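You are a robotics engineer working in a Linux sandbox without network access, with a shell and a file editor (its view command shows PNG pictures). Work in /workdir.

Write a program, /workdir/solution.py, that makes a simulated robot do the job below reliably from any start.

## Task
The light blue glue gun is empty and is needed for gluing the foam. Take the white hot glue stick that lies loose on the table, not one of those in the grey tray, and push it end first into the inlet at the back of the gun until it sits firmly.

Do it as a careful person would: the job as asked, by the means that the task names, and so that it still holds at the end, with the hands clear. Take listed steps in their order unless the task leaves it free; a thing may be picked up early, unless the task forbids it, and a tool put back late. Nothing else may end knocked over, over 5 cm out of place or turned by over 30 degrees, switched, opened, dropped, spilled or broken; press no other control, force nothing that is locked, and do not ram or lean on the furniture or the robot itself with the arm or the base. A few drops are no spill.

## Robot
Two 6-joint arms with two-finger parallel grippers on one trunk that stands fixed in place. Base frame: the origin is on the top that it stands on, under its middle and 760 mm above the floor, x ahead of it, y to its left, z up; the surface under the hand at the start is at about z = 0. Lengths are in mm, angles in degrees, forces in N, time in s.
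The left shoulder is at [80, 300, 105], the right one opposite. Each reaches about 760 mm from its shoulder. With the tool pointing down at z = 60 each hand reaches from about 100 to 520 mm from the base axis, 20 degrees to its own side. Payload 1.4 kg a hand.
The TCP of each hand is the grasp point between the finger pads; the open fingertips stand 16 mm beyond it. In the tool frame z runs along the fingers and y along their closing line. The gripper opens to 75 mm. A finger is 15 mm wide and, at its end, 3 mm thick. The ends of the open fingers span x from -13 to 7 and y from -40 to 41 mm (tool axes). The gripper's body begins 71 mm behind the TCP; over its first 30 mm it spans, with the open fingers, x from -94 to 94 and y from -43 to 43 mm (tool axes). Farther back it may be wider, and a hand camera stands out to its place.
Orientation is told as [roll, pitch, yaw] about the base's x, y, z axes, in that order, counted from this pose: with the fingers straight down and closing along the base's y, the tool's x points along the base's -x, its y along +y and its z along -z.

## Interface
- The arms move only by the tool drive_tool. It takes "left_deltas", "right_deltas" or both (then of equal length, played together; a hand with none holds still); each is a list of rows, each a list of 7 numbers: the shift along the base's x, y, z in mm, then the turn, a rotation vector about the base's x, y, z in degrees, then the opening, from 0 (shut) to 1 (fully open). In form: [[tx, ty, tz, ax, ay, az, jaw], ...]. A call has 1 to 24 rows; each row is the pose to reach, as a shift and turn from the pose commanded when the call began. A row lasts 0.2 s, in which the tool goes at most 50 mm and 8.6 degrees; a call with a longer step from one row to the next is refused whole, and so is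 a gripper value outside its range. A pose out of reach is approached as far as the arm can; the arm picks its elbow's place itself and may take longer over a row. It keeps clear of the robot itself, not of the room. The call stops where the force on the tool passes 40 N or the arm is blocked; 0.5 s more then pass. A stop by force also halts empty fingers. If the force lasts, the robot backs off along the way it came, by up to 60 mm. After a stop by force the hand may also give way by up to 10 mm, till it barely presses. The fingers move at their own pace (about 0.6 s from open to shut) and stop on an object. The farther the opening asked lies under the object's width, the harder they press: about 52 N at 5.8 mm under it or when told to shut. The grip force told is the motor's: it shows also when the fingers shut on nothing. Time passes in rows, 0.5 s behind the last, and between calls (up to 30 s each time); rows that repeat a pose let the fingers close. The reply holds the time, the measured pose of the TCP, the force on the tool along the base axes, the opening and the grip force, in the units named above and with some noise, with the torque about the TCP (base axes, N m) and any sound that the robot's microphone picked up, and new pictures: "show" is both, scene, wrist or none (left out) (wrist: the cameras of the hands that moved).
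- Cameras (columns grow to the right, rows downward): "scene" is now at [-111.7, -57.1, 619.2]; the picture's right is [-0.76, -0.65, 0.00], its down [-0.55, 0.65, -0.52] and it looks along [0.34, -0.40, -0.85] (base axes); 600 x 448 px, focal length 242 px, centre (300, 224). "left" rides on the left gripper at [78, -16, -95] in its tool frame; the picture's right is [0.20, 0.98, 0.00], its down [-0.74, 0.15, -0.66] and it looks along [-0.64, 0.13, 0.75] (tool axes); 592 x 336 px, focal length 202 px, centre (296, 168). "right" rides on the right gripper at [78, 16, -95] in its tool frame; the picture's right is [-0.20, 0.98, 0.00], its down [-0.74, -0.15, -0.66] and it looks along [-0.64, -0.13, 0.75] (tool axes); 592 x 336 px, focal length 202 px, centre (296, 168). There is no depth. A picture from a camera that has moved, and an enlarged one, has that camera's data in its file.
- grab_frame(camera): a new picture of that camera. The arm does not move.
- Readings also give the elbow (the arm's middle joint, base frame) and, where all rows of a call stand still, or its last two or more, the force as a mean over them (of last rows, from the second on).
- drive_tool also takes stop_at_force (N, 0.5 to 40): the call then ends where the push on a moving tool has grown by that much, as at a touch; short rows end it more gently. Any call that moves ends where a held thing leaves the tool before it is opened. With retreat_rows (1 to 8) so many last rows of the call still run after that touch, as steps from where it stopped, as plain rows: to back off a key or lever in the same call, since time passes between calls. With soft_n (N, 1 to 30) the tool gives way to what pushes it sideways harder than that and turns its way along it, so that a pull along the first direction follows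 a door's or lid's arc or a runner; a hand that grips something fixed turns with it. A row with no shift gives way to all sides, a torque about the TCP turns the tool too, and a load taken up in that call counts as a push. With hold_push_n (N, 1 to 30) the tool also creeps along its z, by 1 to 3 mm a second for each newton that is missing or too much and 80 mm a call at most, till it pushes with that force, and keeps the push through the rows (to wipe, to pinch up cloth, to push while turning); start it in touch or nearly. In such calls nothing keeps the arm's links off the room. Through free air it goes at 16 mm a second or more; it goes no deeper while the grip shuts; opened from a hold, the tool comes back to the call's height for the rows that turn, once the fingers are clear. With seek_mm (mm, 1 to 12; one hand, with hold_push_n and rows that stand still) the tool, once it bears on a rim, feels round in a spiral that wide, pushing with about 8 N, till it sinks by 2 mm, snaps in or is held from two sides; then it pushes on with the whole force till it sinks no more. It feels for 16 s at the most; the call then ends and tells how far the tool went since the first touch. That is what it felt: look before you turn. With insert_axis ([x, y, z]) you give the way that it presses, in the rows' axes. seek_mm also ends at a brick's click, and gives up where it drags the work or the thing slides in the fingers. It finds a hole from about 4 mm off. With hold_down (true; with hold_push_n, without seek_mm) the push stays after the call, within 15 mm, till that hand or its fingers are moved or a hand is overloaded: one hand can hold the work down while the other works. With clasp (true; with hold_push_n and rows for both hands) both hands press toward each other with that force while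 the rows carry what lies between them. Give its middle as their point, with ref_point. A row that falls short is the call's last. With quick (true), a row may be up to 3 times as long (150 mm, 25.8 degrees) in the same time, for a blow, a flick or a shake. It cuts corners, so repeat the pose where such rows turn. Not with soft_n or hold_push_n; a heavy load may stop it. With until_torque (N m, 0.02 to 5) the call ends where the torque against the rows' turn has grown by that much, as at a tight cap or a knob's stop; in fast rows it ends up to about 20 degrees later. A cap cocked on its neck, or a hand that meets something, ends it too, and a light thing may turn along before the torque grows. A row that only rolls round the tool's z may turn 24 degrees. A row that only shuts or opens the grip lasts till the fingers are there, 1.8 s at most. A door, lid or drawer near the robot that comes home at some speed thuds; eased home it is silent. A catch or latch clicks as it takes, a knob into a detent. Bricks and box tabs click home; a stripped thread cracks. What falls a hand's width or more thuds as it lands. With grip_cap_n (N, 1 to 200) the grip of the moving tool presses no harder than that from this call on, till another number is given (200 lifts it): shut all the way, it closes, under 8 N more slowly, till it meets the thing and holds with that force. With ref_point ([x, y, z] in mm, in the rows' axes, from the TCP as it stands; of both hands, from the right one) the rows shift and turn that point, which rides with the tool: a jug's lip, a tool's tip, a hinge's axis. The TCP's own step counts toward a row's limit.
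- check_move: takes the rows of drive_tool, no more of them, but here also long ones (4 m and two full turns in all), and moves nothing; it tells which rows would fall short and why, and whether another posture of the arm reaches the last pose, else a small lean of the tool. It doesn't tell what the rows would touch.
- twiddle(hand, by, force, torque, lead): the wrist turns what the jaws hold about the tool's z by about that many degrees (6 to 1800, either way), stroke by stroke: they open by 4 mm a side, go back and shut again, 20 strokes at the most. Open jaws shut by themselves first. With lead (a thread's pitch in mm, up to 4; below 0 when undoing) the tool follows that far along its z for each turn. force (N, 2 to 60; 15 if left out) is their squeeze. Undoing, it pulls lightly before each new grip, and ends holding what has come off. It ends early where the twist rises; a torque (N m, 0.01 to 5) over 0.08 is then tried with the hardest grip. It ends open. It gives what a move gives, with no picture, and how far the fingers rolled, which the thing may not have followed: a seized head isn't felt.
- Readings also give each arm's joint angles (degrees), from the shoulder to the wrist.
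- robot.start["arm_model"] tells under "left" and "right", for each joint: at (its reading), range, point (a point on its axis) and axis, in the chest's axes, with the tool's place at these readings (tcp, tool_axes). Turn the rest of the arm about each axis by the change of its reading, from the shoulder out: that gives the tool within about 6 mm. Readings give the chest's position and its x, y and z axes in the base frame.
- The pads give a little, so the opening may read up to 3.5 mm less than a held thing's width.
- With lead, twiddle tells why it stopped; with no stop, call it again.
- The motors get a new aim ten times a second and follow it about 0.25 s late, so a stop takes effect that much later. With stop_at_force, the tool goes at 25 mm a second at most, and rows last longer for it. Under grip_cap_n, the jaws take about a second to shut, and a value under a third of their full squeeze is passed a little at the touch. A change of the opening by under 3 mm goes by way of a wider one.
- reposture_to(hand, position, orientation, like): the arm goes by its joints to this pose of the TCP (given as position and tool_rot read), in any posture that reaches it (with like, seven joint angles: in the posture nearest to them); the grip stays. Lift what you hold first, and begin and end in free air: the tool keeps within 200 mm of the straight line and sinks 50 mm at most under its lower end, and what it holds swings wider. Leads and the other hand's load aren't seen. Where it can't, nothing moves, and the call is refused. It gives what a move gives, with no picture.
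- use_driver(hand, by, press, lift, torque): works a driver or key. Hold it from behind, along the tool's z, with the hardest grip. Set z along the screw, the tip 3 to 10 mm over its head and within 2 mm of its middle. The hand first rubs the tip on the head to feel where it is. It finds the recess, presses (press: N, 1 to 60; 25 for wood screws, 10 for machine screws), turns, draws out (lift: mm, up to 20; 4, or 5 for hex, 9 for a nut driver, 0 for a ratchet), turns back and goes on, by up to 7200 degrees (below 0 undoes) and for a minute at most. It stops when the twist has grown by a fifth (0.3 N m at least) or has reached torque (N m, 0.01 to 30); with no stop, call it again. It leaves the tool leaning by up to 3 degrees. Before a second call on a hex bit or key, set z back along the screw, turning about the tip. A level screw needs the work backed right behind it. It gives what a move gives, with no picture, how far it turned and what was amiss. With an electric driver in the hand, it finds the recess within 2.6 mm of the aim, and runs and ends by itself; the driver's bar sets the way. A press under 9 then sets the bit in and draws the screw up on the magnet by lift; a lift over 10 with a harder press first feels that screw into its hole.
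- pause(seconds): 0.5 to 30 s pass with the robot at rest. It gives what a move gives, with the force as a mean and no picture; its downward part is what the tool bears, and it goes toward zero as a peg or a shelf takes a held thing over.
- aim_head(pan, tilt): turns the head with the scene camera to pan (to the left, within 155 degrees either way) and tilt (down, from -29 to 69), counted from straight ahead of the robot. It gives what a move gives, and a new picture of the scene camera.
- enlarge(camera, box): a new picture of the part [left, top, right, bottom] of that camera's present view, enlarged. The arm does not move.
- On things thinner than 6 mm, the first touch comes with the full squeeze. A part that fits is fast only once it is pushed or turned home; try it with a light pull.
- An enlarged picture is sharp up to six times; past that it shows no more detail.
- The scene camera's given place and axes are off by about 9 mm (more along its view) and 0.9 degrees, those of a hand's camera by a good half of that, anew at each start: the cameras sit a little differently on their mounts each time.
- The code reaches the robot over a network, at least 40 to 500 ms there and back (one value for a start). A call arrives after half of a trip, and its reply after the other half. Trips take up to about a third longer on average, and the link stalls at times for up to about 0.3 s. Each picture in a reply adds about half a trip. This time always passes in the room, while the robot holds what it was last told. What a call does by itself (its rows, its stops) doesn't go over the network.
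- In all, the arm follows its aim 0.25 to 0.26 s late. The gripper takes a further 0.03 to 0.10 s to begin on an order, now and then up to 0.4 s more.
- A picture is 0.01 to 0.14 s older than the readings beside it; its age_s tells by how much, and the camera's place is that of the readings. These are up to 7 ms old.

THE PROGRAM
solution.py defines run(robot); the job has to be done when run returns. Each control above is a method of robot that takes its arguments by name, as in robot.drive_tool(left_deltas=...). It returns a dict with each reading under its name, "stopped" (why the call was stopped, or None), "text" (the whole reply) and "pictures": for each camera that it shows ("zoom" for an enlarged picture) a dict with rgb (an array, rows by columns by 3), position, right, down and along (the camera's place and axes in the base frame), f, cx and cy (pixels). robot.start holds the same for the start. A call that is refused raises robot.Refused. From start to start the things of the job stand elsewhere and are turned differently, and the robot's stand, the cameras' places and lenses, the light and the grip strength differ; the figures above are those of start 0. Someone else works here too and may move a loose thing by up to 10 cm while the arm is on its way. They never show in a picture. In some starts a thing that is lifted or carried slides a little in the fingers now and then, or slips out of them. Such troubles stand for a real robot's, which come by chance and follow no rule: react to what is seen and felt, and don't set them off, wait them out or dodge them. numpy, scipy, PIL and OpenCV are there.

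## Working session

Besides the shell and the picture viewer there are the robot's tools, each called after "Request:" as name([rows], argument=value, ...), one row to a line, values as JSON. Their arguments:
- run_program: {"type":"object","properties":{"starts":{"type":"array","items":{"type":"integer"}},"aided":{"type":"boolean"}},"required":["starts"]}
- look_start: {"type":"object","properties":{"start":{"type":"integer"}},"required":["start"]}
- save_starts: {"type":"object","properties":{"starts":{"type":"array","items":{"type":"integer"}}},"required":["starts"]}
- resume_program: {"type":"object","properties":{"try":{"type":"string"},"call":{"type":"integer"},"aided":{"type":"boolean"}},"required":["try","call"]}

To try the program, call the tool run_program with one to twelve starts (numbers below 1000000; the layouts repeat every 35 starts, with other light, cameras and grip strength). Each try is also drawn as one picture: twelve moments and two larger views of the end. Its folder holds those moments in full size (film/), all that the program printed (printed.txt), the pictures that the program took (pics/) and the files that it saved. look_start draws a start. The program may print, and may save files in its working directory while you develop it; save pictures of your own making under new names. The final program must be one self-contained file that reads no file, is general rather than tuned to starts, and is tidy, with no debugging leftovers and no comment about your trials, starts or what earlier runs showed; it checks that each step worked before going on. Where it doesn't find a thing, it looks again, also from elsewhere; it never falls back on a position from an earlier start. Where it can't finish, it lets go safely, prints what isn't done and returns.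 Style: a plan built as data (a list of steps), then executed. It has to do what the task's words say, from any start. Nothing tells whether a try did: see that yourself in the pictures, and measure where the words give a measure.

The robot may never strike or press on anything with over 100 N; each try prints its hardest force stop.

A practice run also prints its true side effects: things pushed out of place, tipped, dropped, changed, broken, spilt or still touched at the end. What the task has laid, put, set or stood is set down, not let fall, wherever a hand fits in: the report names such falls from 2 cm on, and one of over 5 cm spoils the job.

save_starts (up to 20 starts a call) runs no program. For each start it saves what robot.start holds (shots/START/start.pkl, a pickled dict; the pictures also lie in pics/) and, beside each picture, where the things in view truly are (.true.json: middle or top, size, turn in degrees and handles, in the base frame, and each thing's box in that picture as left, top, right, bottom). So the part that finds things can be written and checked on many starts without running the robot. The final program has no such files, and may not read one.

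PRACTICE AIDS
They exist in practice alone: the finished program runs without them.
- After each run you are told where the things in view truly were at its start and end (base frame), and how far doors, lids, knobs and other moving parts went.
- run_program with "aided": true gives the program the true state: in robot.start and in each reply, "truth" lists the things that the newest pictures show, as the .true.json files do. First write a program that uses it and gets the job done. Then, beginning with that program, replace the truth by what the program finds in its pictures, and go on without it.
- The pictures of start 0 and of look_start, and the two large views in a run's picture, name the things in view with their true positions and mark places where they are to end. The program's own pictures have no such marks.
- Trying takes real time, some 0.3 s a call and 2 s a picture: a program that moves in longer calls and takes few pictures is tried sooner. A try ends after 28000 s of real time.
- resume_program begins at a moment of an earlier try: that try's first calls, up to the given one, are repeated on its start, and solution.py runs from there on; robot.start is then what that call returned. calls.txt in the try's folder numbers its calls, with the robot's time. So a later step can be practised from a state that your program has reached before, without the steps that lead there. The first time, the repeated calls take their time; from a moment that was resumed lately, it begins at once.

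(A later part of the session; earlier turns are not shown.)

```bash
cd /workdir && cat main.py
```

```text
from plan import *
# ---------------------------------------------------------------- the robot
OPEN, PICK_GAP, HOLD_GAP, PUSH_GAP = 75.0, 22.0, 55.0, 30.0
GUN_MIDDLE = np.array([5, 0, -15.0])
GUN_CORNERS = np.array([(0, 0, 0), (40, 0, 22), (100, 0, 0), (7, 0, -95.0)])
SEEN_WIDTH = 7.25  # the stick's width in a picture, with the blur of its edges
ENTERED = 7.0  # the tip cannot be this far beyond the inlet's face unless it is in the bore
PUSH_TRAVEL, PUSH_FORCE, MOST_FORCE = 36.0, 23.0, 33.0
HEAD_AIMS = [(-23, 55), (-55, 62), (20, 58)]
IN_HAND, IN_GUN = ('held', 'askew'), ('started', 'unchecked', 'seated')  # states of the stick, besides 'lying'
SEARCH = [(0, 0), (0, 0), (1, 0), (0, -1), (-1, 0), (0, 1)]  # aims at the inlet, try by try
TABLE_HALVES = np.array([(290, -190, 0), (290, 200, 0.0)])  # searched by the head
TABLE_PATCHES = np.array([(180, -120, 0), (420, -300, 0), (240, -340, 0), (400, -60, 0), (220, 120, 0.0)])  # by the hands


class Setback(Exception):
    """A step did not work: the hands withdraw and the plan is taken up again."""


def paced(poses, step):
    """Poses along a path, from its first pose on, no more than one row apart."""
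    positions, turns = np.array([p[0] for p in poses]), Rot.from_matrix([p[1] for p in poses])
    effort = np.maximum(np.linalg.norm(np.diff(positions, axis=0), axis=1) / step,
                        np.degrees((turns[1:] * turns[:-1].inv()).magnitude()) / 6.5)
    marks = np.append(0, np.cumsum(effort + 1e-6))
    at = np.linspace(0, marks[-1], int(marks[-1]) + 2)
    return list(zip(np.stack([np.interp(at, marks, p) for p in positions.T], 1), Slerp(marks, turns)(at).as_matrix()))


class Arm:
    """One arm. Its poses are the readings plus the drift and skew that its camera has shown."""

    def __init__(self, job, side):
        self.job, self.side = job, side
        self.drift, self.skew = np.zeros(3), np.eye(3)
        self.jaw = OPEN
        self.stick = None  # tip and way of the held stick, in the tool frame
        self.sighting = None  # a line in the tool frame on which the hand's camera last saw that stick
        self.way_out = None  # the readings to go straight back to from close work
        self.lens = posed_in(self.read(), job.reading['pictures'][side])  # its camera, in the tool frame
        self.lens_checked = False

    def told(self, name):
        return np.array(self.job.reading[f'{self.side}_{name}'], float)

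    def read(self):
        axes = Rot.from_euler('xyz', self.told('tool_rot'), degrees=True).as_matrix()
        return self.told('position'), axes @ np.diag([-1.0, 1.0, -1.0])

    def pose(self):
        position, axes = self.read()
        return position + self.drift, self.skew @ axes

    def as_read(self, pose):
        return pose[0] - self.drift, self.skew.T @ pose[1]

    def gap(self):
        return float(self.told('finger_gap'))

    def load(self):
        return NOTHING if self.stick is None else stick_balls(*self.stick)

    def balls(self):
        return arm_balls(self.side, inverse(self.side, *self.pose())[0], self.gap(), self.load())

    def eye(self):
        return place(self.pose(), CAMERA_AT[self.side])

    def posed(self, pic):
        """A picture of this hand's camera, placed by the hand's pose."""
        return posed_by(self.pose(), {**self.lens, **{key: pic[key] for key in ('rgb', 'f', 'cx', 'cy')}})

    def correct(self, seen, real):
        """Takes up the error that makes this hand's camera see a pose other than the real one."""
        position = place(real, within(seen, self.pose()[0]))
        self.drift, self.skew = position - self.read()[0], real[1] @ seen[1].T @ self.skew

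    def follow(self, poses, step=35, **options):
        """Drives through poses, given as readings; tells whether it got through with no stop."""
        path = paced([self.read(), *poses], step)
        for k in range(0, len(path) - 1, 22):
            (origin, axes), part = path[k], path[k + 1:k + 23]
            rows = [[*map(float, (*(p - origin), *turn_between(axes, a))), self.jaw / OPEN] for p, a in part]
            if self.job.call('drive_tool', **{self.side + '_deltas': rows + rows[-1:]}, **options)['stopped']:
                return False
            if np.linalg.norm(self.read()[0] - part[-1][0]) > 40:
                return False
        return True

    def move(self, pose, step=35, **options):
        return self.follow([self.as_read(pose)], step, **options)

    def reach(self, pose, step=20, within_mm=1.5, tries=3):
        """Goes straight to a pose, and again while the readings fall short of it."""
        for _ in range(tries):
            if not self.move(pose, step):
                raise Setback(f'the {self.side} hand met something')
            if np.linalg.norm(self.pose()[0] - pose[0]) < within_mm:
                return
        if np.linalg.norm(self.pose()[0] - pose[0]) > 10:
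            raise Setback(f'the {self.side} hand fell short')

    def swing(self, goal):
        """Goes to joint angles by a way that is clear of the gun and the other arm."""
        for _ in range(3):
            start = inverse(self.side, *self.read())[0]
            if np.abs(start - goal).max() < 3:
                return
            things = self.job.things(self.side) - [*self.drift, 0]
            ways = (find_way(self.side, start, goal, max(self.gap(), self.jaw), things, self.load(), clearance)
                    for clearance in (25, 17, 10))
            path = next((way for way in ways if way is not None), None)
            if path is None:
                break
            self.follow(zip(*forward(self.side, path)[:2]))
            if self.job.reading['stopped']:
                break
        if np.abs(inverse(self.side, *self.read())[0] - goal).max() > 8:
            raise Setback(f'the {self.side} arm found no free way')

    def head_for(self, pose):
        self.swing(np.clip(inverse(self.side, *self.as_read(pose))[0], LOWEST + 2, HIGHEST - 2))

    def travel(self, pose):
        self.head_for(pose)
        self.reach(pose, within_mm=3, tries=2)

    def grip(self, jaw, shift=(0, 0, 0), **options):
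        self.jaw = jaw
        rows = [[*map(float, shift), 0, 0, 0, jaw / OPEN]] * 4
        self.job.call('drive_tool', **{self.side + '_deltas': rows}, **options)
        return self.gap()

    def withdraw(self):
        """Backs out of close work, letting go of all but a carried stick."""
        if self.way_out is not None:
            if self.stick is None and self.jaw < PICK_GAP:
                self.grip(self.gap() + 22)
            self.follow([self.way_out], step=15)
            self.way_out = None

    def park(self):
        self.withdraw()
        self.swing(PARKED)
        self.drift, self.skew = np.zeros(3), np.eye(3)


class Job:
    """The robot and what is known of gun and stick."""

    def __init__(self, robot):
        self.robot, self.reading = robot, robot.start
        self.head = robot.start['pictures']['scene']
        self.gains = {camera: colour_gains(pic) for camera, pic in robot.start['pictures'].items()}
        self.arms = {side: Arm(self, side) for side in BASE}
        self.gun = None
        self.stick_is = 'lying'
        self.ends = self.table = None  # the lying stick, and a picture of the table about it
        self.pinch = None  # the readings with which the stick was picked up
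        self.feeder = self.holder = self.pusher = None
        self.witness = None  # the camera that watches the inlet besides the feeding hand's own
        self.poor_eyes, self.tried = [], []
        self.depth, self.feeds, self.pushes = 0.0, 0, 0

    def call(self, control, **arguments):
        reply = getattr(self.robot, control)(**arguments)
        if 'left_position' in reply:
            self.reading = reply
        return reply

    def picture(self, camera, reply):
        """The picture in a reply, with its colours evened and its camera placed as well as is known."""
        pic = reply['pictures'].get('zoom') or reply['pictures'][camera]
        pic = {**pic, 'rgb': np.minimum(pic['rgb'] * self.gains[camera], 255).astype(np.uint8)}
        return self.arms[camera].posed(pic) if camera in self.arms else pic

    def things(self, side):
        """Spheres for all that this arm has to keep clear of."""
        other = self.arms[OTHER[side]]
        found = [both_ways(other.balls(), self.arms[side].drift - other.drift)]
        if self.gun is not None:
            found.append(balls_at(self.gun, np.vstack([GUN_BODY, GUN_PARTS])))
        if self.stick_is in IN_GUN:
            found.append(balls_at(self.gun, stick_balls(self.depth * X, X)))
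        return np.vstack(found)

    def look(self, camera, point, radius):
        """An enlarged picture of what lies about a point."""
        arm = self.arms.get(camera)
        whole = arm.posed(arm.lens) if arm else self.head
        size = np.array(whole['rgb'].shape[1::-1])
        half = size * min(0.5, radius * scale_at(whole, point) / size[1])
        centre = np.clip(project(whole, point), half, size - half)
        box = [int(v) for v in (*(centre - half), *(centre + half))]
        return self.picture(camera, self.call('enlarge', camera=camera, box=box))

    def lookouts(self):
        """Whole pictures of the table from one place after another: (camera, picture, middles and size of parts to search)."""
        for pan, tilt in HEAD_AIMS:
            self.head = self.picture('scene', self.call('aim_head', pan=pan, tilt=tilt))
            yield 'scene', self.head, TABLE_HALVES[inside(self.head, project(self.head, TABLE_HALVES))], 300
        about_gun = [] if self.gun is None else [self.gun[0] * [1, 1, 0] + k * X for k in (50, -50)]
        for patch in [*about_gun, *TABLE_PATCHES]:
            arm = self.arms['left' if patch[1] > -100 else 'right']
            with suppress(Setback):
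                self.arms[OTHER[arm.side]].park()
                arm.head_for(self.best_view(arm, patch + 90 * np.array([X, Y, -X, -Y]), lambda views:
                                            3 * short_of(views.position[:, 2], 260) - 3 * unit(views.eyes - patch)[:, 2]))
                yield arm.side, self.picture(arm.side, self.call('grab_frame', camera=arm.side)), [patch], 170

    def sight_gun(self, camera, reach, still=False):
        """A picture of the gun, posed in the gun's own frame; None if the gun is not made out.

        What a camera sees that has stood still sets the gun's place; what a moved hand sees sets that arm's error."""
        pic = self.look(camera, place(self.gun, GUN_MIDDLE), 95 + 0.7 * reach)
        share, seen = refine_gun(pic, self.gun, reach)
        if share < 0.55:
            return None
        if camera in self.arms and not still:
            self.arms[camera].correct(seen, self.gun)
        else:
            self.gun = standing(on_plane(pic, project(pic, seen[0]), INLET_HEIGHT), heading_of(seen[1][:, 0]))
        return posed_in(seen, pic)

    def backdrop(self, eyes, points):
        """How much of what lies behind the points, as seen from each eye, is not bare wood."""
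        way = points - eyes[:, None]
        behind = points - way * points[:, 2:] / np.minimum(way[..., 2:], -1)
        return np.maximum(clutter(self.head, behind)[0], ~inside(self.head, project(self.head, behind))).mean(-1)

    def viewpoints(self, arm, points):
        """Poses for this hand to look at points from; those near a view that has failed cost more."""
        views = viewpoints(arm.side, arm.lens, points, max(arm.jaw, 8), arm.load())
        if not len(views.cost):
            raise Setback(f'the {arm.side} hand cannot look there')
        return views._replace(cost=views.cost + self.failed_from(views.eyes))

    def failed_from(self, eyes):
        return sum(3 * short_of(np.linalg.norm(eyes - eye, axis=-1) + 20, 150) for eye in self.poor_eyes)

    def best_view(self, arm, points, wish):
        """A pose that shows points to a hand's camera; wish(viewpoints) adds the caller's cost."""
        views = self.viewpoints(arm, points)
        best = np.argmin(views.cost + obstructed(views, points, self.things(arm.side)) + wish(views))
        return views.position[best], views.axes[best]

    def view_like(self, arm, points, work, wish):
        """A view of points from a posture like that of the hand's work, where the arm's error is much the same."""
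        wanted = inverse(arm.side, *work)[0]
        return self.best_view(arm, points, lambda views: wish(views.eyes) + views.eyes[:, 2] / 800
                              + (((views.q - wanted) / [50, 50, 50, 70, 80, 140]) ** 2).sum(-1))

    @contextmanager
    def trying(self, arm, view):
        """Marks a view as poor unless what is done with it works."""
        self.poor_eyes.append(place(view, CAMERA_AT[arm.side]))
        yield
        self.poor_eyes.pop()

    def face_gun(self, arm, view):
        """Takes a hand to a view of the gun, and there again if the gun shows the arm to be far off; gives the picture."""
        with self.trying(arm, view):
            for reach in (55, 20):
                arm.head_for(view)
                pic = self.sight_gun(arm.side, reach)
                if pic is None:
                    raise Setback('the gun is not where it was')
                if np.linalg.norm(arm.eye() - place(view, CAMERA_AT[arm.side])) < 25:
                    break
        return pic

    def take_bearings(self, arm, work):
        self.face_gun(arm, self.view_like(arm, place(self.gun, GUN_CORNERS), work, lambda eyes: -0.7 * self.sideways(eyes)))

    def close_in(self, arm, pose, back):
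        """Comes up to a pose at the gun along the fingers, with a last look for the arm's error across the view."""
        arm.travel(shifted(pose, -back * Z))
        arm.way_out = arm.read()
        share, seen = refine_gun(self.look(arm.side, place(self.gun, GUN_MIDDLE), 110), self.gun, 20)
        if share > 0.5:
            error, ray = pose[0] - place(seen, within(self.gun, pose[0])), unit(pose[0] - arm.eye())
            arm.drift = arm.drift + error - ray * (error @ ray)
        arm.reach(shifted(pose, -back / 2 * Z))
        arm.reach(pose, step=10)

    def sideways(self, eyes):
        """How much of the gun's side is seen from there, from 0 to 1; the side shows its pose best."""
        return np.minimum(1, np.abs(unit(within(self.gun, eyes) - GUN_MIDDLE)[..., 1]) / 0.6)

    def not_seen(self, camera, why):
        self.poor_eyes.append(self.arms[camera].eye() if camera in self.arms else self.head['position'])
        return Setback(why)


# ---------------------------------------------------------------- the steps
def clear_view(job):
    for arm in sorted(job.arms.values(), key=lambda arm: arm.gap()):
        arm.withdraw()
    upper, lower = sorted(job.arms.values(), key=lambda arm: -arm.pose()[0][2])
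    with suppress(Setback):  # the other arm may be in its way
        upper.park()
    lower.park()
    upper.park()


def check_cameras(job):
    """Finds how each hand's camera sits on its mount, from the open fingertips against two backgrounds."""
< truncated lines 308-407 >
...] - ends[1]) @ arm.pose()[1] * [1, 0, 1])
    out = (within((position, axes), ends[0]) - PICK_POINT) @ way
    arm.stick, arm.sighting = (PICK_POINT + out * way, way), PICK_POINT + np.outer([out, 12], way)
    job.feeder, job.stick_is, job.feeds, job.poor_eyes = arm, 'held', 0, []
    arm.withdraw()
    gauge_stick(job, 14)


def check_grip(job):
    """A stick that is lost after the way to the gun has begun may have slid into it."""
    if not 3.2 < job.feeder.gap() < 8:
        job.stick_is, job.feeder.stick = 'unchecked' if job.feeds else 'lying', None
        job.feeder.grip(PICK_GAP)
        raise Setback('the stick is not in the fingers')


def choose_feeding(job):
    """The feeding hand's roll about the gun's axis, and a view of the inlet from well apart: (roll, pose).

    The view is one of the other hand, or None for the head's."""
    arm, head = job.feeder, job.head['position']
    points = place(job.gun, np.vstack([np.outer([-75, -50, -25, -8], X), GUN_CORNERS]))
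    views = job.viewpoints(job.arms[OTHER[arm.side]], points)
    eyes = np.vstack([head, views.eyes])
    along = unit(points[2] - eyes) @ job.gun[1][:, 0]
    cost = np.append(job.failed_from(head) - 0.5, views.cost) + 2.5 * job.backdrop(eyes, points[:4])
    cost += 0.6 * along ** 2 / (1.05 - along ** 2) + 3 * np.minimum(along, 0) ** 2
    (feeding, filled), best = rate_feeding(arm, job.gun, *arm.stick, job.tried), []
    for k in np.nonzero(feeding < feeding.min() + 1.5)[0]:
        own_eye = place(along_bore(job.gun, *arm.stick, FEED_ROLLS[k], -8), CAMERA_AT[arm.side])
        apart = np.radians(angle_about_bore(job.gun, eyes) - angle_about_bore(job.gun, own_eye))
        things = np.vstack([both_ways(filled[k], -arm.drift), balls_at(job.gun, np.vstack([GUN_BODY, GUN_PARTS]))])
        each = cost + 1 / (np.sin(apart) ** 2 + 0.05)
        each += np.append(hidden(filled[k], head, points[2:]), obstructed(views, points[2:], things))
        best.append((each.min() + 1.5 * feeding[k], FEED_ROLLS[k], each.argmin()))
    _, roll, k = min(best)
    return roll, (views.position[k - 1], views.axes[k - 1]) if k else None


def held_line(job):
    """Tip and way of the held stick in the gun's frame, by the arm's readings."""
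    tip, way = job.feeder.stick
    pose = job.feeder.pose()
    return within(job.gun, place(pose, tip)), pose[1] @ way @ job.gun[1]


def gauge_stick(job, slip):
    """Notes how the stick lies in the fingers, if the hand's camera shows that clearly; gives its picture."""
    check_grip(job)
    arm = job.feeder
    tip, way = arm.stick
    ends = place(arm.pose(), [tip, PICK_POINT + 12 * way])
    pic = job.look(arm.side, ends[0], 55)
    line, width = stick_line(pic, ends, 4, 6, slip, sure=0.72)
    if line is not None and abs(width - SEEN_WIDTH) < 0.65:
        arm.sighting = within(arm.pose(), line)
        arm.stick = tip + way * ((arm.sighting[0] - tip) @ way), way
    if not 34 < (arm.stick[0] - PICK_POINT) @ way < 64:
        job.stick_is = 'askew'
        raise Setback('the stick is held too near an end')
    return pic


def sight_stick(job, reach, lean, own_reach=None):
    """Takes up the feeding arm's error by where the stick is seen at the gun.

    With own_reach the hand is so near that its own camera sees the gun's back too."""
    arm, gap = job.feeder, -held_line(job)[0][0]
    own = gauge_stick(job, np.clip(gap - 6, 0, 10))
    pic = job.sight_gun(job.witness, 15, still=True)
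    if pic is None:
        raise job.not_seen(job.witness, 'the gun is not where it was')
    tip, way = held_line(job)
    fingers = hand_balls(arm.side, 6)
    fingers[:, :3] = within(job.gun, place(arm.pose(), fingers[:, :3]))
    ends = tip - np.outer([max(0, -gap), 90], way)
    line, _ = stick_line(pic, ends, reach, lean, 0 if own_reach else reach + 4, fingers, sure=0.38)
    if line is None:
        raise job.not_seen(job.witness, 'the stick was not seen at the inlet')
    sightings = [(pic['position'], line)]
    if own_reach:
        share, seen = refine_gun(own, job.gun, own_reach)
        if share < 0.55:
            raise Setback('the hand does not see the inlet')
        sightings.append((within(seen, own['position']), within(seen, place(arm.pose(), arm.sighting))))
    real_tip, real_way = crossing(sightings, tip, way, max(reach, own_reach or 0), lean / 2)
    arm.correct(*((place(job.gun, t), job.gun[1] @ turn_onto(X, w)) for t, w in ((tip, way), (real_tip, real_way))))


def aimed(job, x):
    """The feeding hand's pose that puts the stick on the gun's axis with its tip at x."""
    tip, way = job.feeder.stick
    axes = job.feeder.pose()[1]
    axes = turn_onto(axes @ way, job.gun[1][:, 0]) @ axes
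    return place(job.gun, x * X) - axes @ tip, axes


def bring_stick(job):
    arm, job.feeds = job.feeder, job.feeds + 1
    if job.feeds > 3:
        job.stick_is = 'askew'
        raise Setback('it has to be taken anew')
    check_grip(job)
    job.take_bearings(arm, along_bore(job.gun, *arm.stick, choose_feeding(job)[0], -STANDOFF))
    gauge_stick(job, 14)
    roll, view = choose_feeding(job)
    far = along_bore(job.gun, *arm.stick, roll, -STANDOFF)
    job.tried.append((arm.side, far))
    arm.travel(far)
    arm.way_out, job.witness = arm.read(), OTHER[arm.side] if view else 'scene'
    if view:
        job.face_gun(job.arms[job.witness], view)


def come_up(job):
    """Comes up to the inlet in stages, the first so near that the feeding hand's camera sees the gun's back."""
    arm = job.feeder
    first = np.clip(arm.lens['position'][0] - arm.stick[0][0] - 19, 8, 15)
    for gap, looks in zip(np.linspace(first, 5, 3), [(7, 6, 25), (5, 4, 8), (5, 4, 8)]):
        arm.reach(aimed(job, -gap), step=8, within_mm=1)
        sight_stick(job, *looks)


def creep(job, aim, goal, step):
    """Feeds the stick on, at an aim across the axis, till its tip is at goal or it is held up: (x, lag).

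    The joints have play, and the gun slides if the stick meets the rim: so the steps at the rim are taken by sight."""
    arm, inlet, lag, waited = job.feeder, job.gun[0], 0.0, 0
    tip = held_line(job)[0]
    for _ in range(30):
        waited = waited + 1 if -3 < tip[0] < 4 and np.hypot(*(tip[1:] - aim)) > 0.5 and waited < 3 else 0
        wanted = tip[0] + (0.2 if waited else min(step, goal + 1 - tip[0]))
        position, axes = arm.pose()
        if not arm.move((position + job.gun[1] @ ([wanted, *aim] - tip), axes), step=3):
            raise Setback('the feeding hand was stopped')
        if tip[0] < ENTERED:
            sight_stick(job, 4, 3, 6)
        else:
            check_grip(job)
            job.sight_gun(job.witness, 0, still=True)
        tip = held_line(job)[0]
        lag = max(0.0, lag + wanted - tip[0]) * (wanted > -1)
        if tip[0] > goal or max(lag, np.linalg.norm(job.gun[0] - inlet)) > 3 + step:
            break
    return tip[0], lag


def enter_inlet(job):
    """Tries about the inlet's middle, the wider the more views of it have failed."""
    sight_stick(job, 24, 12)
    for aim in SEARCH[:2 * job.feeds]:
        come_up(job)
        if creep(job, aim, ENTERED, 1.5)[0] > ENTERED:
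            return
    raise job.not_seen(job.witness, 'the stick did not enter the inlet')


def feed_in(job):
    """Feeds the stick in as far as it goes with no force, and lets go of it."""
    arm = job.feeder
    room = np.linalg.norm(arm.stick[0] - PICK_POINT) - 17  # till the fingers meet the gun
    job.depth, lag = creep(job, held_line(job)[0][1:], min(FREE_DEPTH - 2, room), 4)
    if job.depth < 14:
        raise Setback('the stick jammed in the inlet')
    job.stick_is, arm.stick = 'started', None
    arm.way_out = shifted(arm.read(), -45 * Z)
    arm.grip(PICK_GAP, -lag * job.gun[1][:, 0])
    arm.withdraw()


def take_hold(job):
    """One hand pinches the gun's barrel, the other the stick; each pose is chosen anew once the arm's error is known."""
    def team(holder, pusher, holds):
        return choose_team(holder, pusher, holds, job.gun, job.depth, job.tried)

    arms, holds = list(job.arms.values()), holding_poses(job.gun)
    holder, pusher = job.holder, job.pusher = min(arms, arms[::-1], key=lambda pair: team(*pair, holds)[0])
    holder.jaw, pusher.jaw = HOLD_GAP, PUSH_GAP
    job.take_bearings(holder, team(holder, pusher, holds)[1])
    _, hold, push = team(holder, pusher, holds)
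    job.tried.append((holder.side, hold))
    job.close_in(holder, hold, 60)
    if not 22 < holder.grip(0) < 30:
        raise Setback('the gun is not in the fingers')
    job.take_bearings(pusher, push)
    push = team(holder, pusher, [v[None] for v in hold])[2]
    job.tried.append((pusher.side, push))
    job.close_in(pusher, push, 48)
    if not 3.2 < pusher.grip(0) < 8:
        job.stick_is = 'unchecked'
        raise Setback('the stick is not in the fingers')


def push_home(job):
    """Pushes along the gun's axis, holding the hand's line and turn against the load, then eases off.

    The force counts from the first millimetres on, which take up the joints' friction."""
    arm, axis = job.pusher, job.gun[1][:, 0]
    start, held = arm.pose(), job.holder.pose()[0]
    shift, twist, friction = np.zeros(3), np.eye(3), None
    for _ in range(25):
        position, axes = arm.pose()
        origin, force = start[0] + job.holder.pose()[0] - held, -arm.told('wrist_force')
        gone = (position - origin) @ axis
        friction = force @ axis if friction is None and gone > 2 else friction
        left = min(MOST_FORCE - np.linalg.norm(force), PUSH_FORCE + 4 * job.pushes - force @ axis + (friction or 0))
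        if left < 0 or gone > PUSH_TRAVEL:
            break
        wanted = origin + (gone + np.clip(2 + left / 3, 3, 6)) * axis
        if not arm.move((wanted, start[1]), step=3):
            shift, twist = np.zeros(3), np.eye(3)
            break
        shift, twist = shift + wanted - position, start[1] @ axes.T @ twist
    position, axes = arm.pose()
    if shift.any():
        arm.move((position - shift + (SEATED_DEPTH - job.depth) * 0.7 * axis, twist.T @ axes), step=8)
    for _ in range(6):
        if -arm.told('wrist_force') @ axis > 6:
            arm.move((arm.pose()[0] - 6 * axis, arm.pose()[1]), step=6)
    arm.way_out = shifted(arm.read(), -45 * Z)
    job.stick_is, job.pushes = 'unchecked', job.pushes + 1


def measure_depth(pic):
    """Whether a picture posed in the gun's frame shows the stick in the inlet, and how deep; None where it can't tell."""
    score, line, _ = stick_sides(pic, -12 * X, -50 * X, 3, 6)
    if score < 0.55 or abs(unit(pic['position'] + 50 * X) @ X) > 0.72:
        return score >= 0.55, None
    tail, beyond = stick_end(pic, line[0], line[1] + 16 * unit(line[1] - line[0]), 14, 16)
    return True, STICK_LEN - 66 - beyond if tail > 0.42 else None


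def side_views(job):
    """Pictures of gun and stick from one place after another: the head's, then those of the hands."""
    yield job.sight_gun('scene', 10)
    points = place(job.gun, np.vstack([np.outer([-70, -58, -40], X), GUN_CORNERS]))

    def wish(views):
        along = unit(points[1] - views.eyes) @ job.gun[1][:, 0]
        return 6 * along ** 2 - 3 * job.sideways(views.eyes) + 3 * job.backdrop(views.eyes, points[:3])

    for arm in 2 * list(job.arms.values()):
        pic = job.face_gun(arm, job.best_view(arm, points, wish))
        job.poor_eyes.append(arm.eye())
        arm.park()
        yield pic


def check_depth(job):
    """The stick is seated if it is seen at its full depth, or if harder pushes bring it no deeper."""
    found, job.poor_eyes = [], []
    for pic in side_views(job):
        found += [] if pic is None else [measure_depth(pic)]
        if found and found[-1][1] is not None:
            break
    if not found:
        raise Setback('the gun is not where it was')
    if not any(seen for seen, _ in found):
        job.stick_is, job.pushes = 'lying', 0
        raise Setback('the stick is not in the gun')
    depth = found[-1][1]
    job.depth = SEATED_DEPTH - 4 if depth is None else depth
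    if not job.pushes or job.depth < SEATED_DEPTH - min(2.5 + job.pushes, 6):
        job.stick_is = 'started'
        raise Setback('it is not seen at its full depth')
    job.stick_is = 'seated'


def put_back(job):
    """Lays the held stick down where it was taken from."""
    check_grip(job)
    arm, (position, axes) = job.feeder, job.pinch
    arm.travel((position + 55 * Z, axes))
    arm.way_out = arm.read()
    touch_table(arm, (position - 8 * Z, axes))
    arm.stick, job.stick_is = None, 'lying'
    arm.park()


# ---------------------------------------------------------------- the plan
# when: the states of the stick that call for the step; tries: how often it may fail before the job is given up
Step = namedtuple('Step', 'name act when tries')
UNDONE = ('lying', 'held', 'askew', 'started', 'unchecked')
PLAN = [
    Step('clear the view', clear_view, UNDONE, 4),
    Step('lay the stick down', put_back, ('askew',), 6),
    Step('check the hand cameras', check_cameras, ('lying',), 3),
    Step('find the glue gun', find_gun, UNDONE, 3),
    Step('check the stick in the gun', check_depth, ('unchecked',), 8),
    Step('find the loose stick', find_stick, ('lying',), 3),
    Step('pick the stick up', pick_up, ('lying',), 12),
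    Step('bring the stick behind the inlet', bring_stick, ('held',), 12),
    Step('put its tip into the inlet', enter_inlet, ('held',), 12),
    Step('feed it in', feed_in, ('held',), 6),
    Step('clear the view again', clear_view, ('started',), 4),
    Step('take hold of gun and stick', take_hold, ('started',), 10),
    Step('push the stick home', push_home, ('started',), 4),
    Step('let go of both', clear_view, ('unchecked',), 4),
    Step('find the gun again', find_gun, ('unchecked',), 3),
    Step('check that it sits firmly', check_depth, ('unchecked',), 5),
]
FINISH = [
    Step('clear the hands', clear_view, UNDONE, 1),
    Step('lay the stick down', put_back, IN_HAND, 1),
]
REPORTS = {
    'seated': 'Done: the stick sits firmly in the gun.',
    'started': 'Not done: the stick is in the inlet, but not pushed home.',
    'unchecked': 'Not done: the stick was not seen to sit in the gun.',
}


def execute(job, steps):
    """Runs the steps that the stick's state calls for, up to the first that fails, and gives that one."""
    for step in steps:
        try:
            if job.stick_is in step.when:
                step.act(job)
        except (Setback, job.robot.Refused) as trouble:
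            print(f'Could not {step.name}: {trouble}.')
            return step
    return None


def run(robot):
    job, failed = Job(robot), []
    while job.stick_is != 'seated' and all(failed.count(step) < step.tries for step in failed):
        failed.append(execute(job, PLAN))
    for step in FINISH:
        execute(job, [step])
    print(REPORTS.get(job.stick_is, 'Not done: the stick is not in the gun.'))
```

```bash
cd /workdir && sed -n 305,412p main.py
```

```text
def check_cameras(job):
    """Finds how each hand's camera sits on its mount, from the open fingertips against two backgrounds."""
    for side, arm in job.arms.items():
        if not arm.lens_checked and arm.gap() > OPEN - 2:
            rgb = np.maximum(arm.lens['rgb'], job.call('grab_frame', camera=side)['pictures'][side]['rgb'])
            score, eye = camera_by_fingers({**arm.lens, 'rgb': rgb}, arm.gap())
            if score > 0.45:
                arm.lens, arm.lens_checked = {**arm.lens, 'position': eye}, True


def find_gun(job):
    for camera, whole, _, _ in job.lookouts():
        for near in gun_places(whole)[:4]:
            score, gun = fit_standing_gun(job.look(camera, near, 130), near)
            if score > 0.78:
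                job.gun = gun
                if job.sight_gun(camera, 12) is not None:
                    return clear_view(job)
    raise Setback('the glue gun was not found')


def stick_places(job):
    """Things like a loose stick, as seen from one place after another: (score, ends, picture of the table)."""
    for camera, whole, parts, radius in job.lookouts():
        if camera in job.arms and inside(whole, project(whole, place(job.gun, GUN_CORNERS))).all():
            job.sight_gun(camera, 55)
        for part in parts:
            table = job.look(camera, part, radius)
            for _, middle, heading in stick_candidates(table, part, radius + 30):
                ends = middle + np.outer([-0.5, 0.5], STICK_LEN * flat(heading))
                yield *loose_stick_score(job.look(camera, middle, 90), ends, 10), table


def find_stick(job):
    """Takes a clear case at once; else the likeliest of all views, if it is a fair case and lies free of other things."""
    best, job.ends = 0.6, None
    for score, ends, table in stick_places(job):
        if score > 0.9 or score > best and choose_pick(job.arms.values(), ends, job.gun, table, [])[0] < 5:
            best, job.ends, job.table = score, ends, table
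        if score > 0.9:
            break
    if job.ends is None:
        raise Setback('no loose glue stick was found')
    clear_view(job)


def spot_stick(job, arm, ends):
    """Takes up the arm's error, which may be large, by where its camera sees the lying stick from afar."""
    middle, way = ends.mean(0), unit(ends[0] - ends[1])
    pic = job.look(arm.side, middle, 125)
    for score, at, heading in stick_candidates(pic, middle, 125):
        seen = flat(heading) * np.sign(flat(heading) @ way)
        if score > 0.55 and np.linalg.norm(at - middle) < 65 and seen @ way > 0.96:
            _, tips, line, _ = lying_stick(pic, at + np.outer([0.5, -0.5], STICK_LEN * seen), 16)
            at = line.mean(0) if tips.min() > 0.5 else at
            return arm.correct(lying_frame(at, at - seen), lying_frame(middle, ends[1]))
    raise Setback('the stick is not where it was')


def centre_on_stick(job, arm, ends, reach, lean):
    """Takes up the arm's error by what its camera sees of the lying stick from close by; its width tells the height."""
    pic = job.look(arm.side, ends.mean(0), 60 + reach)
    line, width = stick_line(pic, ends, reach, lean, reach + 5, arm.balls()[:FINGER_BALLS])
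    if line is None:
        raise Setback('the stick is not where it was')
    ray = on_plane(pic, project(pic, line), STICK_R) - arm.eye()
    arm.correct(lying_frame(*(arm.eye() + ray * min(1, SEEN_WIDTH / width) ** 0.7)), lying_frame(*ends))


def touch_table(arm, pose):
    """Lowers the hand till it is stopped, and on till it presses or no longer follows: friction can stop it early."""
    arm.move((pose[0] - 22 * Z, pose[1]), step=5, stop_at_force=6)
    resting = arm.told('wrist_force')[2]
    for _ in range(8):
        position, axes = arm.pose()
        arm.move((position - 4 * Z, axes), step=4)
        pressed, sunk = arm.told('wrist_force')[2] - resting, position[2] - arm.pose()[0][2]
        if pressed > 20 or position[2] < pose[0][2] + 16 and (pressed > 10 or sunk < 1.5):
            return


def pick_up(job):
    """Pinches the stick near its middle; the pose is chosen anew once the arm's error is known."""
    _, arm, ends, pose = choose_pick(job.arms.values(), job.ends, job.gun, job.table, job.tried)
    arm.jaw = PICK_GAP
    view = job.view_like(arm, ends, pose, lambda eyes: -2 * unit(eyes - pose[0])[:, 2])
    with job.trying(arm, view):
        arm.head_for(view)
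        spot_stick(job, arm, ends)
    _, _, ends, (position, axes) = choose_pick([arm], ends, job.gun, job.table, job.tried)
    job.tried.append((arm.side, (position, axes)))
    arm.travel((position + 50 * Z, axes))
    arm.way_out = arm.read()
    centre_on_stick(job, arm, ends, 20, 8)
    arm.reach((position + 24 * Z, axes))
    centre_on_stick(job, arm, ends, 8, 4)
    arm.reach((position + 20 * Z, axes), within_mm=1)
    touch_table(arm, (position, axes))
    job.pinch = arm.read()
    arm.way_out = job.pinch[0] + 50 * Z, job.pinch[1]
    arm.grip(0, -(2 + 12 * abs(axes[2, 1])) * Z)
    way = unit((ends[0] - ends[1]) @ arm.pose()[1] * [1, 0, 1])
    out = (within((position, axes), ends[0]) - PICK_POINT) @ way
    arm.stick, arm.sighting = (PICK_POINT + out * way, way), PICK_POINT + np.outer([out, 12], way)
    job.feeder, job.stick_is, job.feeds, job.poor_eyes = arm, 'held', 0, []
    arm.withdraw()
    gauge_stick(job, 14)
```

```bash
cd /workdir && cat kin.py vis.py gunfit.py
```

```text
from collections import namedtuple
from contextlib import contextmanager, suppress
from itertools import product

import cv2
import numpy as np
from scipy import ndimage as ndi
from scipy.sparse.csgraph import dijkstra
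from scipy.spatial.transform import Rotation as Rot, Slerp

# ---------------------------------------------------------------- geometry
# A pose is (position, axes); the columns of axes are the frame's x, y and z.
X, Y, Z = np.eye(3)


def unit(v):
    v = np.asarray(v, float)
    return v / np.maximum(np.linalg.norm(v, axis=-1, keepdims=True), 1e-9)


def turn(axis, degrees):
    return Rot.from_rotvec(np.multiply.outer(degrees, unit(axis)), degrees=True).as_matrix()


def turn_between(a, b):
    """The rotation vector, in degrees, that takes the axes a to the axes b."""
    return Rot.from_matrix(b @ a.T).as_rotvec(degrees=True)


def turn_onto(a, b):
    """The least turn that takes the way a to the way b."""
    return turn(np.cross(a, b), np.degrees(np.arctan2(np.linalg.norm(np.cross(a, b)), a @ b)))


def flat(degrees):
    return np.array([np.cos(np.radians(degrees)), np.sin(np.radians(degrees)), 0.0])


def heading_of(v):
    return float(np.degrees(np.arctan2(v[1], v[0])))


def place(pose, points):
    return pose[0] + np.asarray(points, float) @ pose[1].T


def within(pose, points):
    return (np.asarray(points, float) - pose[0]) @ pose[1]


def shifted(pose, by):
    """The pose moved along its own axes."""
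    return pose[0] + pose[1] @ np.asarray(by, float), pose[1]


# ---------------------------------------------------------------- the arms' kinematics
# Joints: swing, shoulder, elbow, wrist pitch, wrist yaw, roll.
UPPER_ARM, FOREARM, FOREARM_BEND, WRIST, HAND, CRANK = 264.0, 252.3, np.radians(13.77), 73.8, 166.6, 43.8
LOWEST, HIGHEST = np.array([-140, -88, 2, -88, -88, -118.0]), np.array([140, 118, 175, 88, 88, 118.0])
BASE = {'left': np.array([60, 300, 105.0]), 'right': np.array([60, -300, 105.0])}
OTHER = {'left': 'right', 'right': 'left'}
PARKED = np.array([0, -25, 62, 80, 0, 0.0])


def forward(side, q):
    """Tool position, tool axes and the places of shoulder, elbow, the two wrist joints and the wrist's motor."""
    a = np.radians(q)[..., None]
    out = np.cos(a[..., 0, :]) * X + np.sin(a[..., 0, :]) * Y
    lean = lambda t: np.sin(t) * out + np.cos(t) * Z
    pitch = a[..., 1, :] + a[..., 2, :] + a[..., 3, :]
    shoulder = BASE[side] + 20 * out
    elbow = shoulder + UPPER_ARM * lean(a[..., 1, :])
    wrist = elbow + FOREARM * lean(a[..., 1, :] + a[..., 2, :] - FOREARM_BEND)
    knuckle = wrist + WRIST * lean(pitch)
    z = np.cos(a[..., 4, :]) * lean(pitch) + np.sin(a[..., 4, :]) * np.cross(Z, out)
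    x = lean(pitch + np.pi / 2)
    joints = shoulder, elbow, wrist, knuckle, knuckle - 62 * x
    x = np.cos(a[..., 5, :]) * x + np.sin(a[..., 5, :]) * np.cross(z, x)
    return knuckle + HAND * z + CRANK * x, np.stack([x, np.cross(z, x), z], -1), joints


def inverse(side, position, axes):
    """Joint angles for a tool pose, and how many degrees they stay from their limits (below 0: out of reach)."""
    x, z = axes[..., 0], axes[..., 2]
    knuckle = position - HAND * z - CRANK * x - BASE[side]
    radius, out = np.hypot(knuckle[..., 0], knuckle[..., 1]), unit(knuckle * [1, 1, 0])
    yaw = np.arcsin(np.clip((z * np.cross(Z, out)).sum(-1), -1, 1))
    pitch = np.arctan2((z * out).sum(-1), z[..., 2]) % (2 * np.pi)
    r, h = radius - 20 - WRIST * np.sin(pitch), knuckle[..., 2] - WRIST * np.cos(pitch)
    stretch = (r * r + h * h - UPPER_ARM ** 2 - FOREARM ** 2) / (2 * UPPER_ARM * FOREARM)
    fold = np.arccos(np.clip(stretch, -1, 1))
    shoulder = np.arctan2(r, h) - np.arctan2(FOREARM * np.sin(fold), UPPER_ARM + FOREARM * np.cos(fold))
    level = np.cos(pitch)[..., None] * out - np.sin(pitch)[..., None] * Z
    roll = np.arctan2((x * np.cross(z, level)).sum(-1), (x * level).sum(-1))
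    q = np.degrees(np.stack([np.arctan2(out[..., 1], out[..., 0]), shoulder, fold + FOREARM_BEND,
                             pitch - shoulder - fold - FOREARM_BEND, yaw, roll], -1))
    margin = np.minimum(q - LOWEST, HIGHEST - q).min(-1)
    margin = np.minimum(margin, np.where(stretch < 1, np.degrees(fold) / 2 - 6, -100 * (stretch - 1) - 6))
    return q, np.minimum(margin, (radius - 70) / 3)
from kin import *
STICK_LEN, STICK_R = 100.0, 3.5
NOTHING = np.zeros((0, 4))  # an empty set of spheres (x, y, z, radius)


def project(pic, points):
    d = np.asarray(points, float) - pic['position']
    z = np.maximum(d @ pic['along'], 1.0)
    return np.stack([pic['cx'] + pic['f'] * (d @ pic['right']) / z,
                     pic['cy'] + pic['f'] * (d @ pic['down']) / z], -1)


def rays(pic, uv):
    uv = np.asarray(uv, float)
    return unit(pic['along'] + (uv[..., :1] - pic['cx']) / pic['f'] * pic['right']
                + (uv[..., 1:] - pic['cy']) / pic['f'] * pic['down'])


def on_plane(pic, uv, z):
    d = rays(pic, uv)
    return pic['position'] + d * (z - pic['position'][2]) / np.minimum(d[..., 2:], -1e-3)


def inside(pic, uv, border=1):
    h, w = pic['rgb'].shape[:2]
    return (uv >= border).all(-1) & (uv[..., 0] <= w - border) & (uv[..., 1] <= h - border)


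def view_past(balls, eye, points):
    """For each line of sight from an eye to a point, how far it passes from the spheres."""
    way, length = unit(points - eye), np.linalg.norm(points - eye, axis=-1)
    d = balls[..., None, :, :3] - eye[..., None, :]
    along = np.clip((d * way[:, None]).sum(-1), 0, length[:, None])
    return (np.linalg.norm(d - along[..., None] * way[:, None], axis=-1) - balls[..., None, :, 3]).min(-1, initial=500)


def sample(img, uv):
    uv = (uv - 0.5).astype(np.float32)
    return cv2.remap(img, uv[..., 0], uv[..., 1], cv2.INTER_LINEAR, borderMode=cv2.BORDER_REPLICATE)


def log_colour(pic, blur=0.6):
    return np.log(cv2.GaussianBlur(pic['rgb'].astype(np.float32), (0, 0), blur) + 12)


def colour_gains(pic):
    """Gains for red, green and blue that take away a strong cast, judged by the robot's dark grey parts in view."""
    colour = np.log(cv2.GaussianBlur(pic['rgb'].astype(np.float32), (0, 0), 1.5) + 1).reshape(-1, 3)
    dark = colour[np.argsort(colour.sum(1))][len(colour) // 33:len(colour) // 8]
    cast = np.median(dark - dark.mean(1, keepdims=True), 0) - [0.035, -0.015, -0.02]
    cast -= np.clip(cast, -0.025, 0.025)
    return np.exp(cast.max() - cast)


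def stick_candidates(pic, centre, half, z=STICK_R, cell=1.5, most=6):
    """Pale bars of the stick's size on the table, best first: (score, middle, heading)."""
    img = log_colour(pic)
    n = int(half / cell)
    grid = np.arange(-n, n + 1) * cell
    steps = lambda mm: int(round(mm / cell))

    def patch(deg):
        pts = np.array([*centre[:2], z]) + grid[None, :, None] * flat(deg) + grid[:, None, None] * flat(deg + 90)
        uv = project(pic, pts)
        return pts, sample(img, uv), inside(pic, uv)

    _, top, seen = patch(0)
    warm = (top[..., 0] - top[..., 2])[seen]
    if warm.size < 100:
        return []
    wood = np.percentile(warm, 75)
    found = []
    for deg in range(0, 180, 3):
        pts, top, seen = patch(deg)
        top = ndi.uniform_filter(top, (max(1, steps(3)), steps(5), 1))
        blue, warm = top[..., 2], top[..., 0] - top[..., 2]
        sides = lambda a, mm: (np.roll(a, steps(mm), 0), np.roll(a, -steps(mm), 0))
        core = np.minimum(*sides(blue, 1.5))
        ridge = np.clip((core - np.maximum(*sides(blue, 7))) / 0.12, -0.5, 1) * seen
        pale = np.clip((np.maximum(*sides(warm, 7.5)) - warm) / 0.08, 0, 1)
        ridge = np.where(ridge > 0, ridge * pale, ridge)
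        woody = np.clip((warm - wood + 0.22) / 0.1, 0, 1)
        mean = lambda a, mm: ndi.uniform_filter1d(a, steps(mm), axis=1, mode='constant')
        tail = mean(np.maximum(ridge, 0), 15)
        beyond = np.roll(tail, steps(62), 1) + np.roll(tail, -steps(62), 1)
        score = mean(ridge, 96) * (0.6 + 0.2 * mean(sum(sides(woody, 9)), 110)) - 0.2 * beyond
        score[:, :steps(45)] = score[:, -steps(45):] = score[:steps(10)] = score[-steps(10):] = 0
        for i, j in zip(*np.nonzero((score > 0.3) & (score == ndi.maximum_filter(score, (5, 21))))):
            found.append((float(score[i, j] + 0.01 * (core[i, j] - blue[i - steps(7), j])), pts[i, j], float(deg)))
    best = []
    for c in sorted(found, key=lambda c: -c[0]):
        if all(np.linalg.norm(c[1] - b[1]) > 40 for b in best):
            best.append(c)
    return best[:most]
from vis import *
# The gun's frame: origin in the middle of the inlet's face, x into the barrel, z to the gun's top.
BARREL_SLOPE, INLET_HEIGHT = 36.0, 94.0
DARK_MARKS = np.array([[0, 0, 4], [48, 0, 22], [72, 0, 20.5], [112, 0, 2]])  # ring, lamp, dot, nozzle


def gun_shell():
    arc = np.radians(np.linspace(0, 90, 5))
    barrel = [(x, s * (w - r + r * np.cos(a)), z + up * r * np.sin(a))
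              for x, top, foot, w, r in [(2.0, 9.5, -11.3, 9.5, 4), (7.7, 14.4, -17.6, 13.5, 7.6),
                                         (36.4, 21.7, -17, 13.5, 7.9), (83.8, 20.3, -16.8, 13.5, 7.4),
                                         (94, 14.8, -11.3, 12.6, 6.5), (101, 7.3, -7.8, 7, 6.3)]
              for z, up in ((top - r, 1), (foot + r, -1)) for s in (1, -1) for a in arc]
    handle = [(x + r * np.cos(a), s * w, z + r * np.sin(a))
              for x, z in [(6.5, -16.9), (36.2, -14.7), (21.3, -95.9), (-6.5, -96)]
              for r, w in ((2.9, 9.2), (2.0, 11.2), (0, 12.1)) for s in (1, -1)
              for a in np.radians(np.arange(0, 360, 45))]
    return np.array(barrel), np.unique(np.round(handle, 2), axis=0)


GUN_SHELL = gun_shell()


def standing(inlet_xy, heading):
    return np.array([*inlet_xy[:2], INLET_HEIGHT]), turn([0, 0, 1], heading) @ turn([0, 1, 0], BARREL_SLOPE)


def blueness(pic):
    c = cv2.GaussianBlur(pic['rgb'].astype(np.float32), (0, 0), 0.8)
    return (c[..., 1] - c[..., 0]) / (c[..., 1] + c[..., 0] + 10), c.max(2)


def outline(pic, pose):
    """The convex outlines of barrel and handle in the picture."""
    hulls = []
    for part in GUN_SHELL:
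        uv = project(pic, pose[0] + part @ pose[1].T)
        hulls.append(uv[cv2.convexHull(uv.astype(np.float32), returnPoints=False)[:, 0]])
    return hulls


def outline_distance(hulls, uv):
    """Signed distance in pixels of points from the gun's outline, below zero inside."""
    each = []
    for h in hulls:
        edge = np.roll(h, -1, 0) - h
        normal = unit(np.stack([edge[:, 1], -edge[:, 0]], 1))
        each.append((uv @ normal.T - (h * normal).sum(1)).max(1))
    return np.min(each, 0)


def silhouette(pic, pose, shrink, pad=0):
    """The gun's silhouette in a shrunk picture with a border of pad pixels about it."""
    mask = np.zeros(np.array(pic['rgb'].shape[:2]) // shrink + 2 * pad, np.uint8)
    for hull in outline(pic, pose):
        cv2.fillConvexPoly(mask, np.clip((hull / shrink + pad - 0.5) * 16, -1e6, 1e6).astype(np.int32), 1, shift=4)
    return mask > 0


def gun_masks(pic):
    """The light blue pixels; and these with the pixels next to them that the light has burnt to white."""
    blue, light = blueness(pic)
    lit = np.where(light > 45, blue, -1)
    mask = ndi.binary_opening(lit > max(0.03, np.percentile(lit, 99) - 0.12))
    return mask, ndi.binary_dilation(mask, iterations=35, mask=pic['rgb'][..., 1:].min(2) > 244)


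def gun_places(pic):
    """Where there is much light blue in the picture, likeliest first."""
    blue, light = blueness(pic)
    mm = 800 / pic['f']
    mass = cv2.GaussianBlur(np.clip(blue - 0.04, 0, 0.12) * (light > 70), (0, 0), 18 / mm)
    rows, cols = np.nonzero((mass == ndi.maximum_filter(mass, int(100 / mm))) & (mass > 0.01))
    order = np.argsort(-mass[rows, cols])
    return list(on_plane(pic, np.stack([cols, rows], 1)[order].reshape(-1, 2), 60))


def fit_standing_gun(pic, near):
    """The standing gun whose silhouette best covers the blue about a place: (overlap, pose)."""
    mask, light = gun_masks(pic)[1], blueness(pic)[1]
    h, w = mask.shape
    uv = np.stack(np.meshgrid(np.arange(w), np.arange(h)), -1) + 0.5
    mask &= np.linalg.norm(on_plane(pic, uv, 60) - near, axis=-1) < 130
    small = cv2.resize(mask.astype(np.float32), (w // 2, h // 2), interpolation=cv2.INTER_AREA)

    def gain(x):
        cover = silhouette(pic, standing(x[:2], x[2]), 2)
        return (small[cover].sum() * 2 - cover.sum()) / max(cover.sum(), 1), cover

    trials = []
    for heading in range(0, 360, 12):
        cover = gain([*near[:2], heading])[1].astype(np.float32)
        if cover.any():
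            pad = 70
            match = cv2.matchTemplate(cv2.copyMakeBorder(small, pad, pad, pad, pad, cv2.BORDER_CONSTANT), cover, cv2.TM_CCORR)
            shift = 2.0 * (np.array(cv2.minMaxLoc(match)[3]) - pad)
            inlet = on_plane(pic, project(pic, [*near[:2], INLET_HEIGHT]) + shift, INLET_HEIGHT)
            trials.append(np.array([*inlet[:2], heading]))
    best = (0.0, standing(near, 0))
    if mask.sum() < 50:
        return best
    body = np.percentile(light[mask], 70)
    darkest = ndi.minimum_filter(light, max(1, int(5 * pic['f'] / np.linalg.norm(near - pic['position']))))
    for x in sorted(trials, key=lambda x: -gain(x)[0])[:6]:
        now = gain(x)[0]
        for step in (4, 2, 1, 0.5):
            for _ in range(12):
                value, y = max(((gain(x + d)[0], x + d) for d in step * np.vstack([np.eye(3), -np.eye(3)])),
                               key=lambda t: t[0])
                if value <= now:
                    break
                now, x = value, y
        origin, axes = standing(x[:2], x[2])
        marks = sample(darkest, project(pic, origin + DARK_MARKS @ axes.T)[None])
        score = 0.35 * (now + 1) + 0.3 * np.clip(2.5 - 3 * marks / body, 0, 1).mean()
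        if score > best[0]:
            best = (float(score), (origin, axes))
    return best
```

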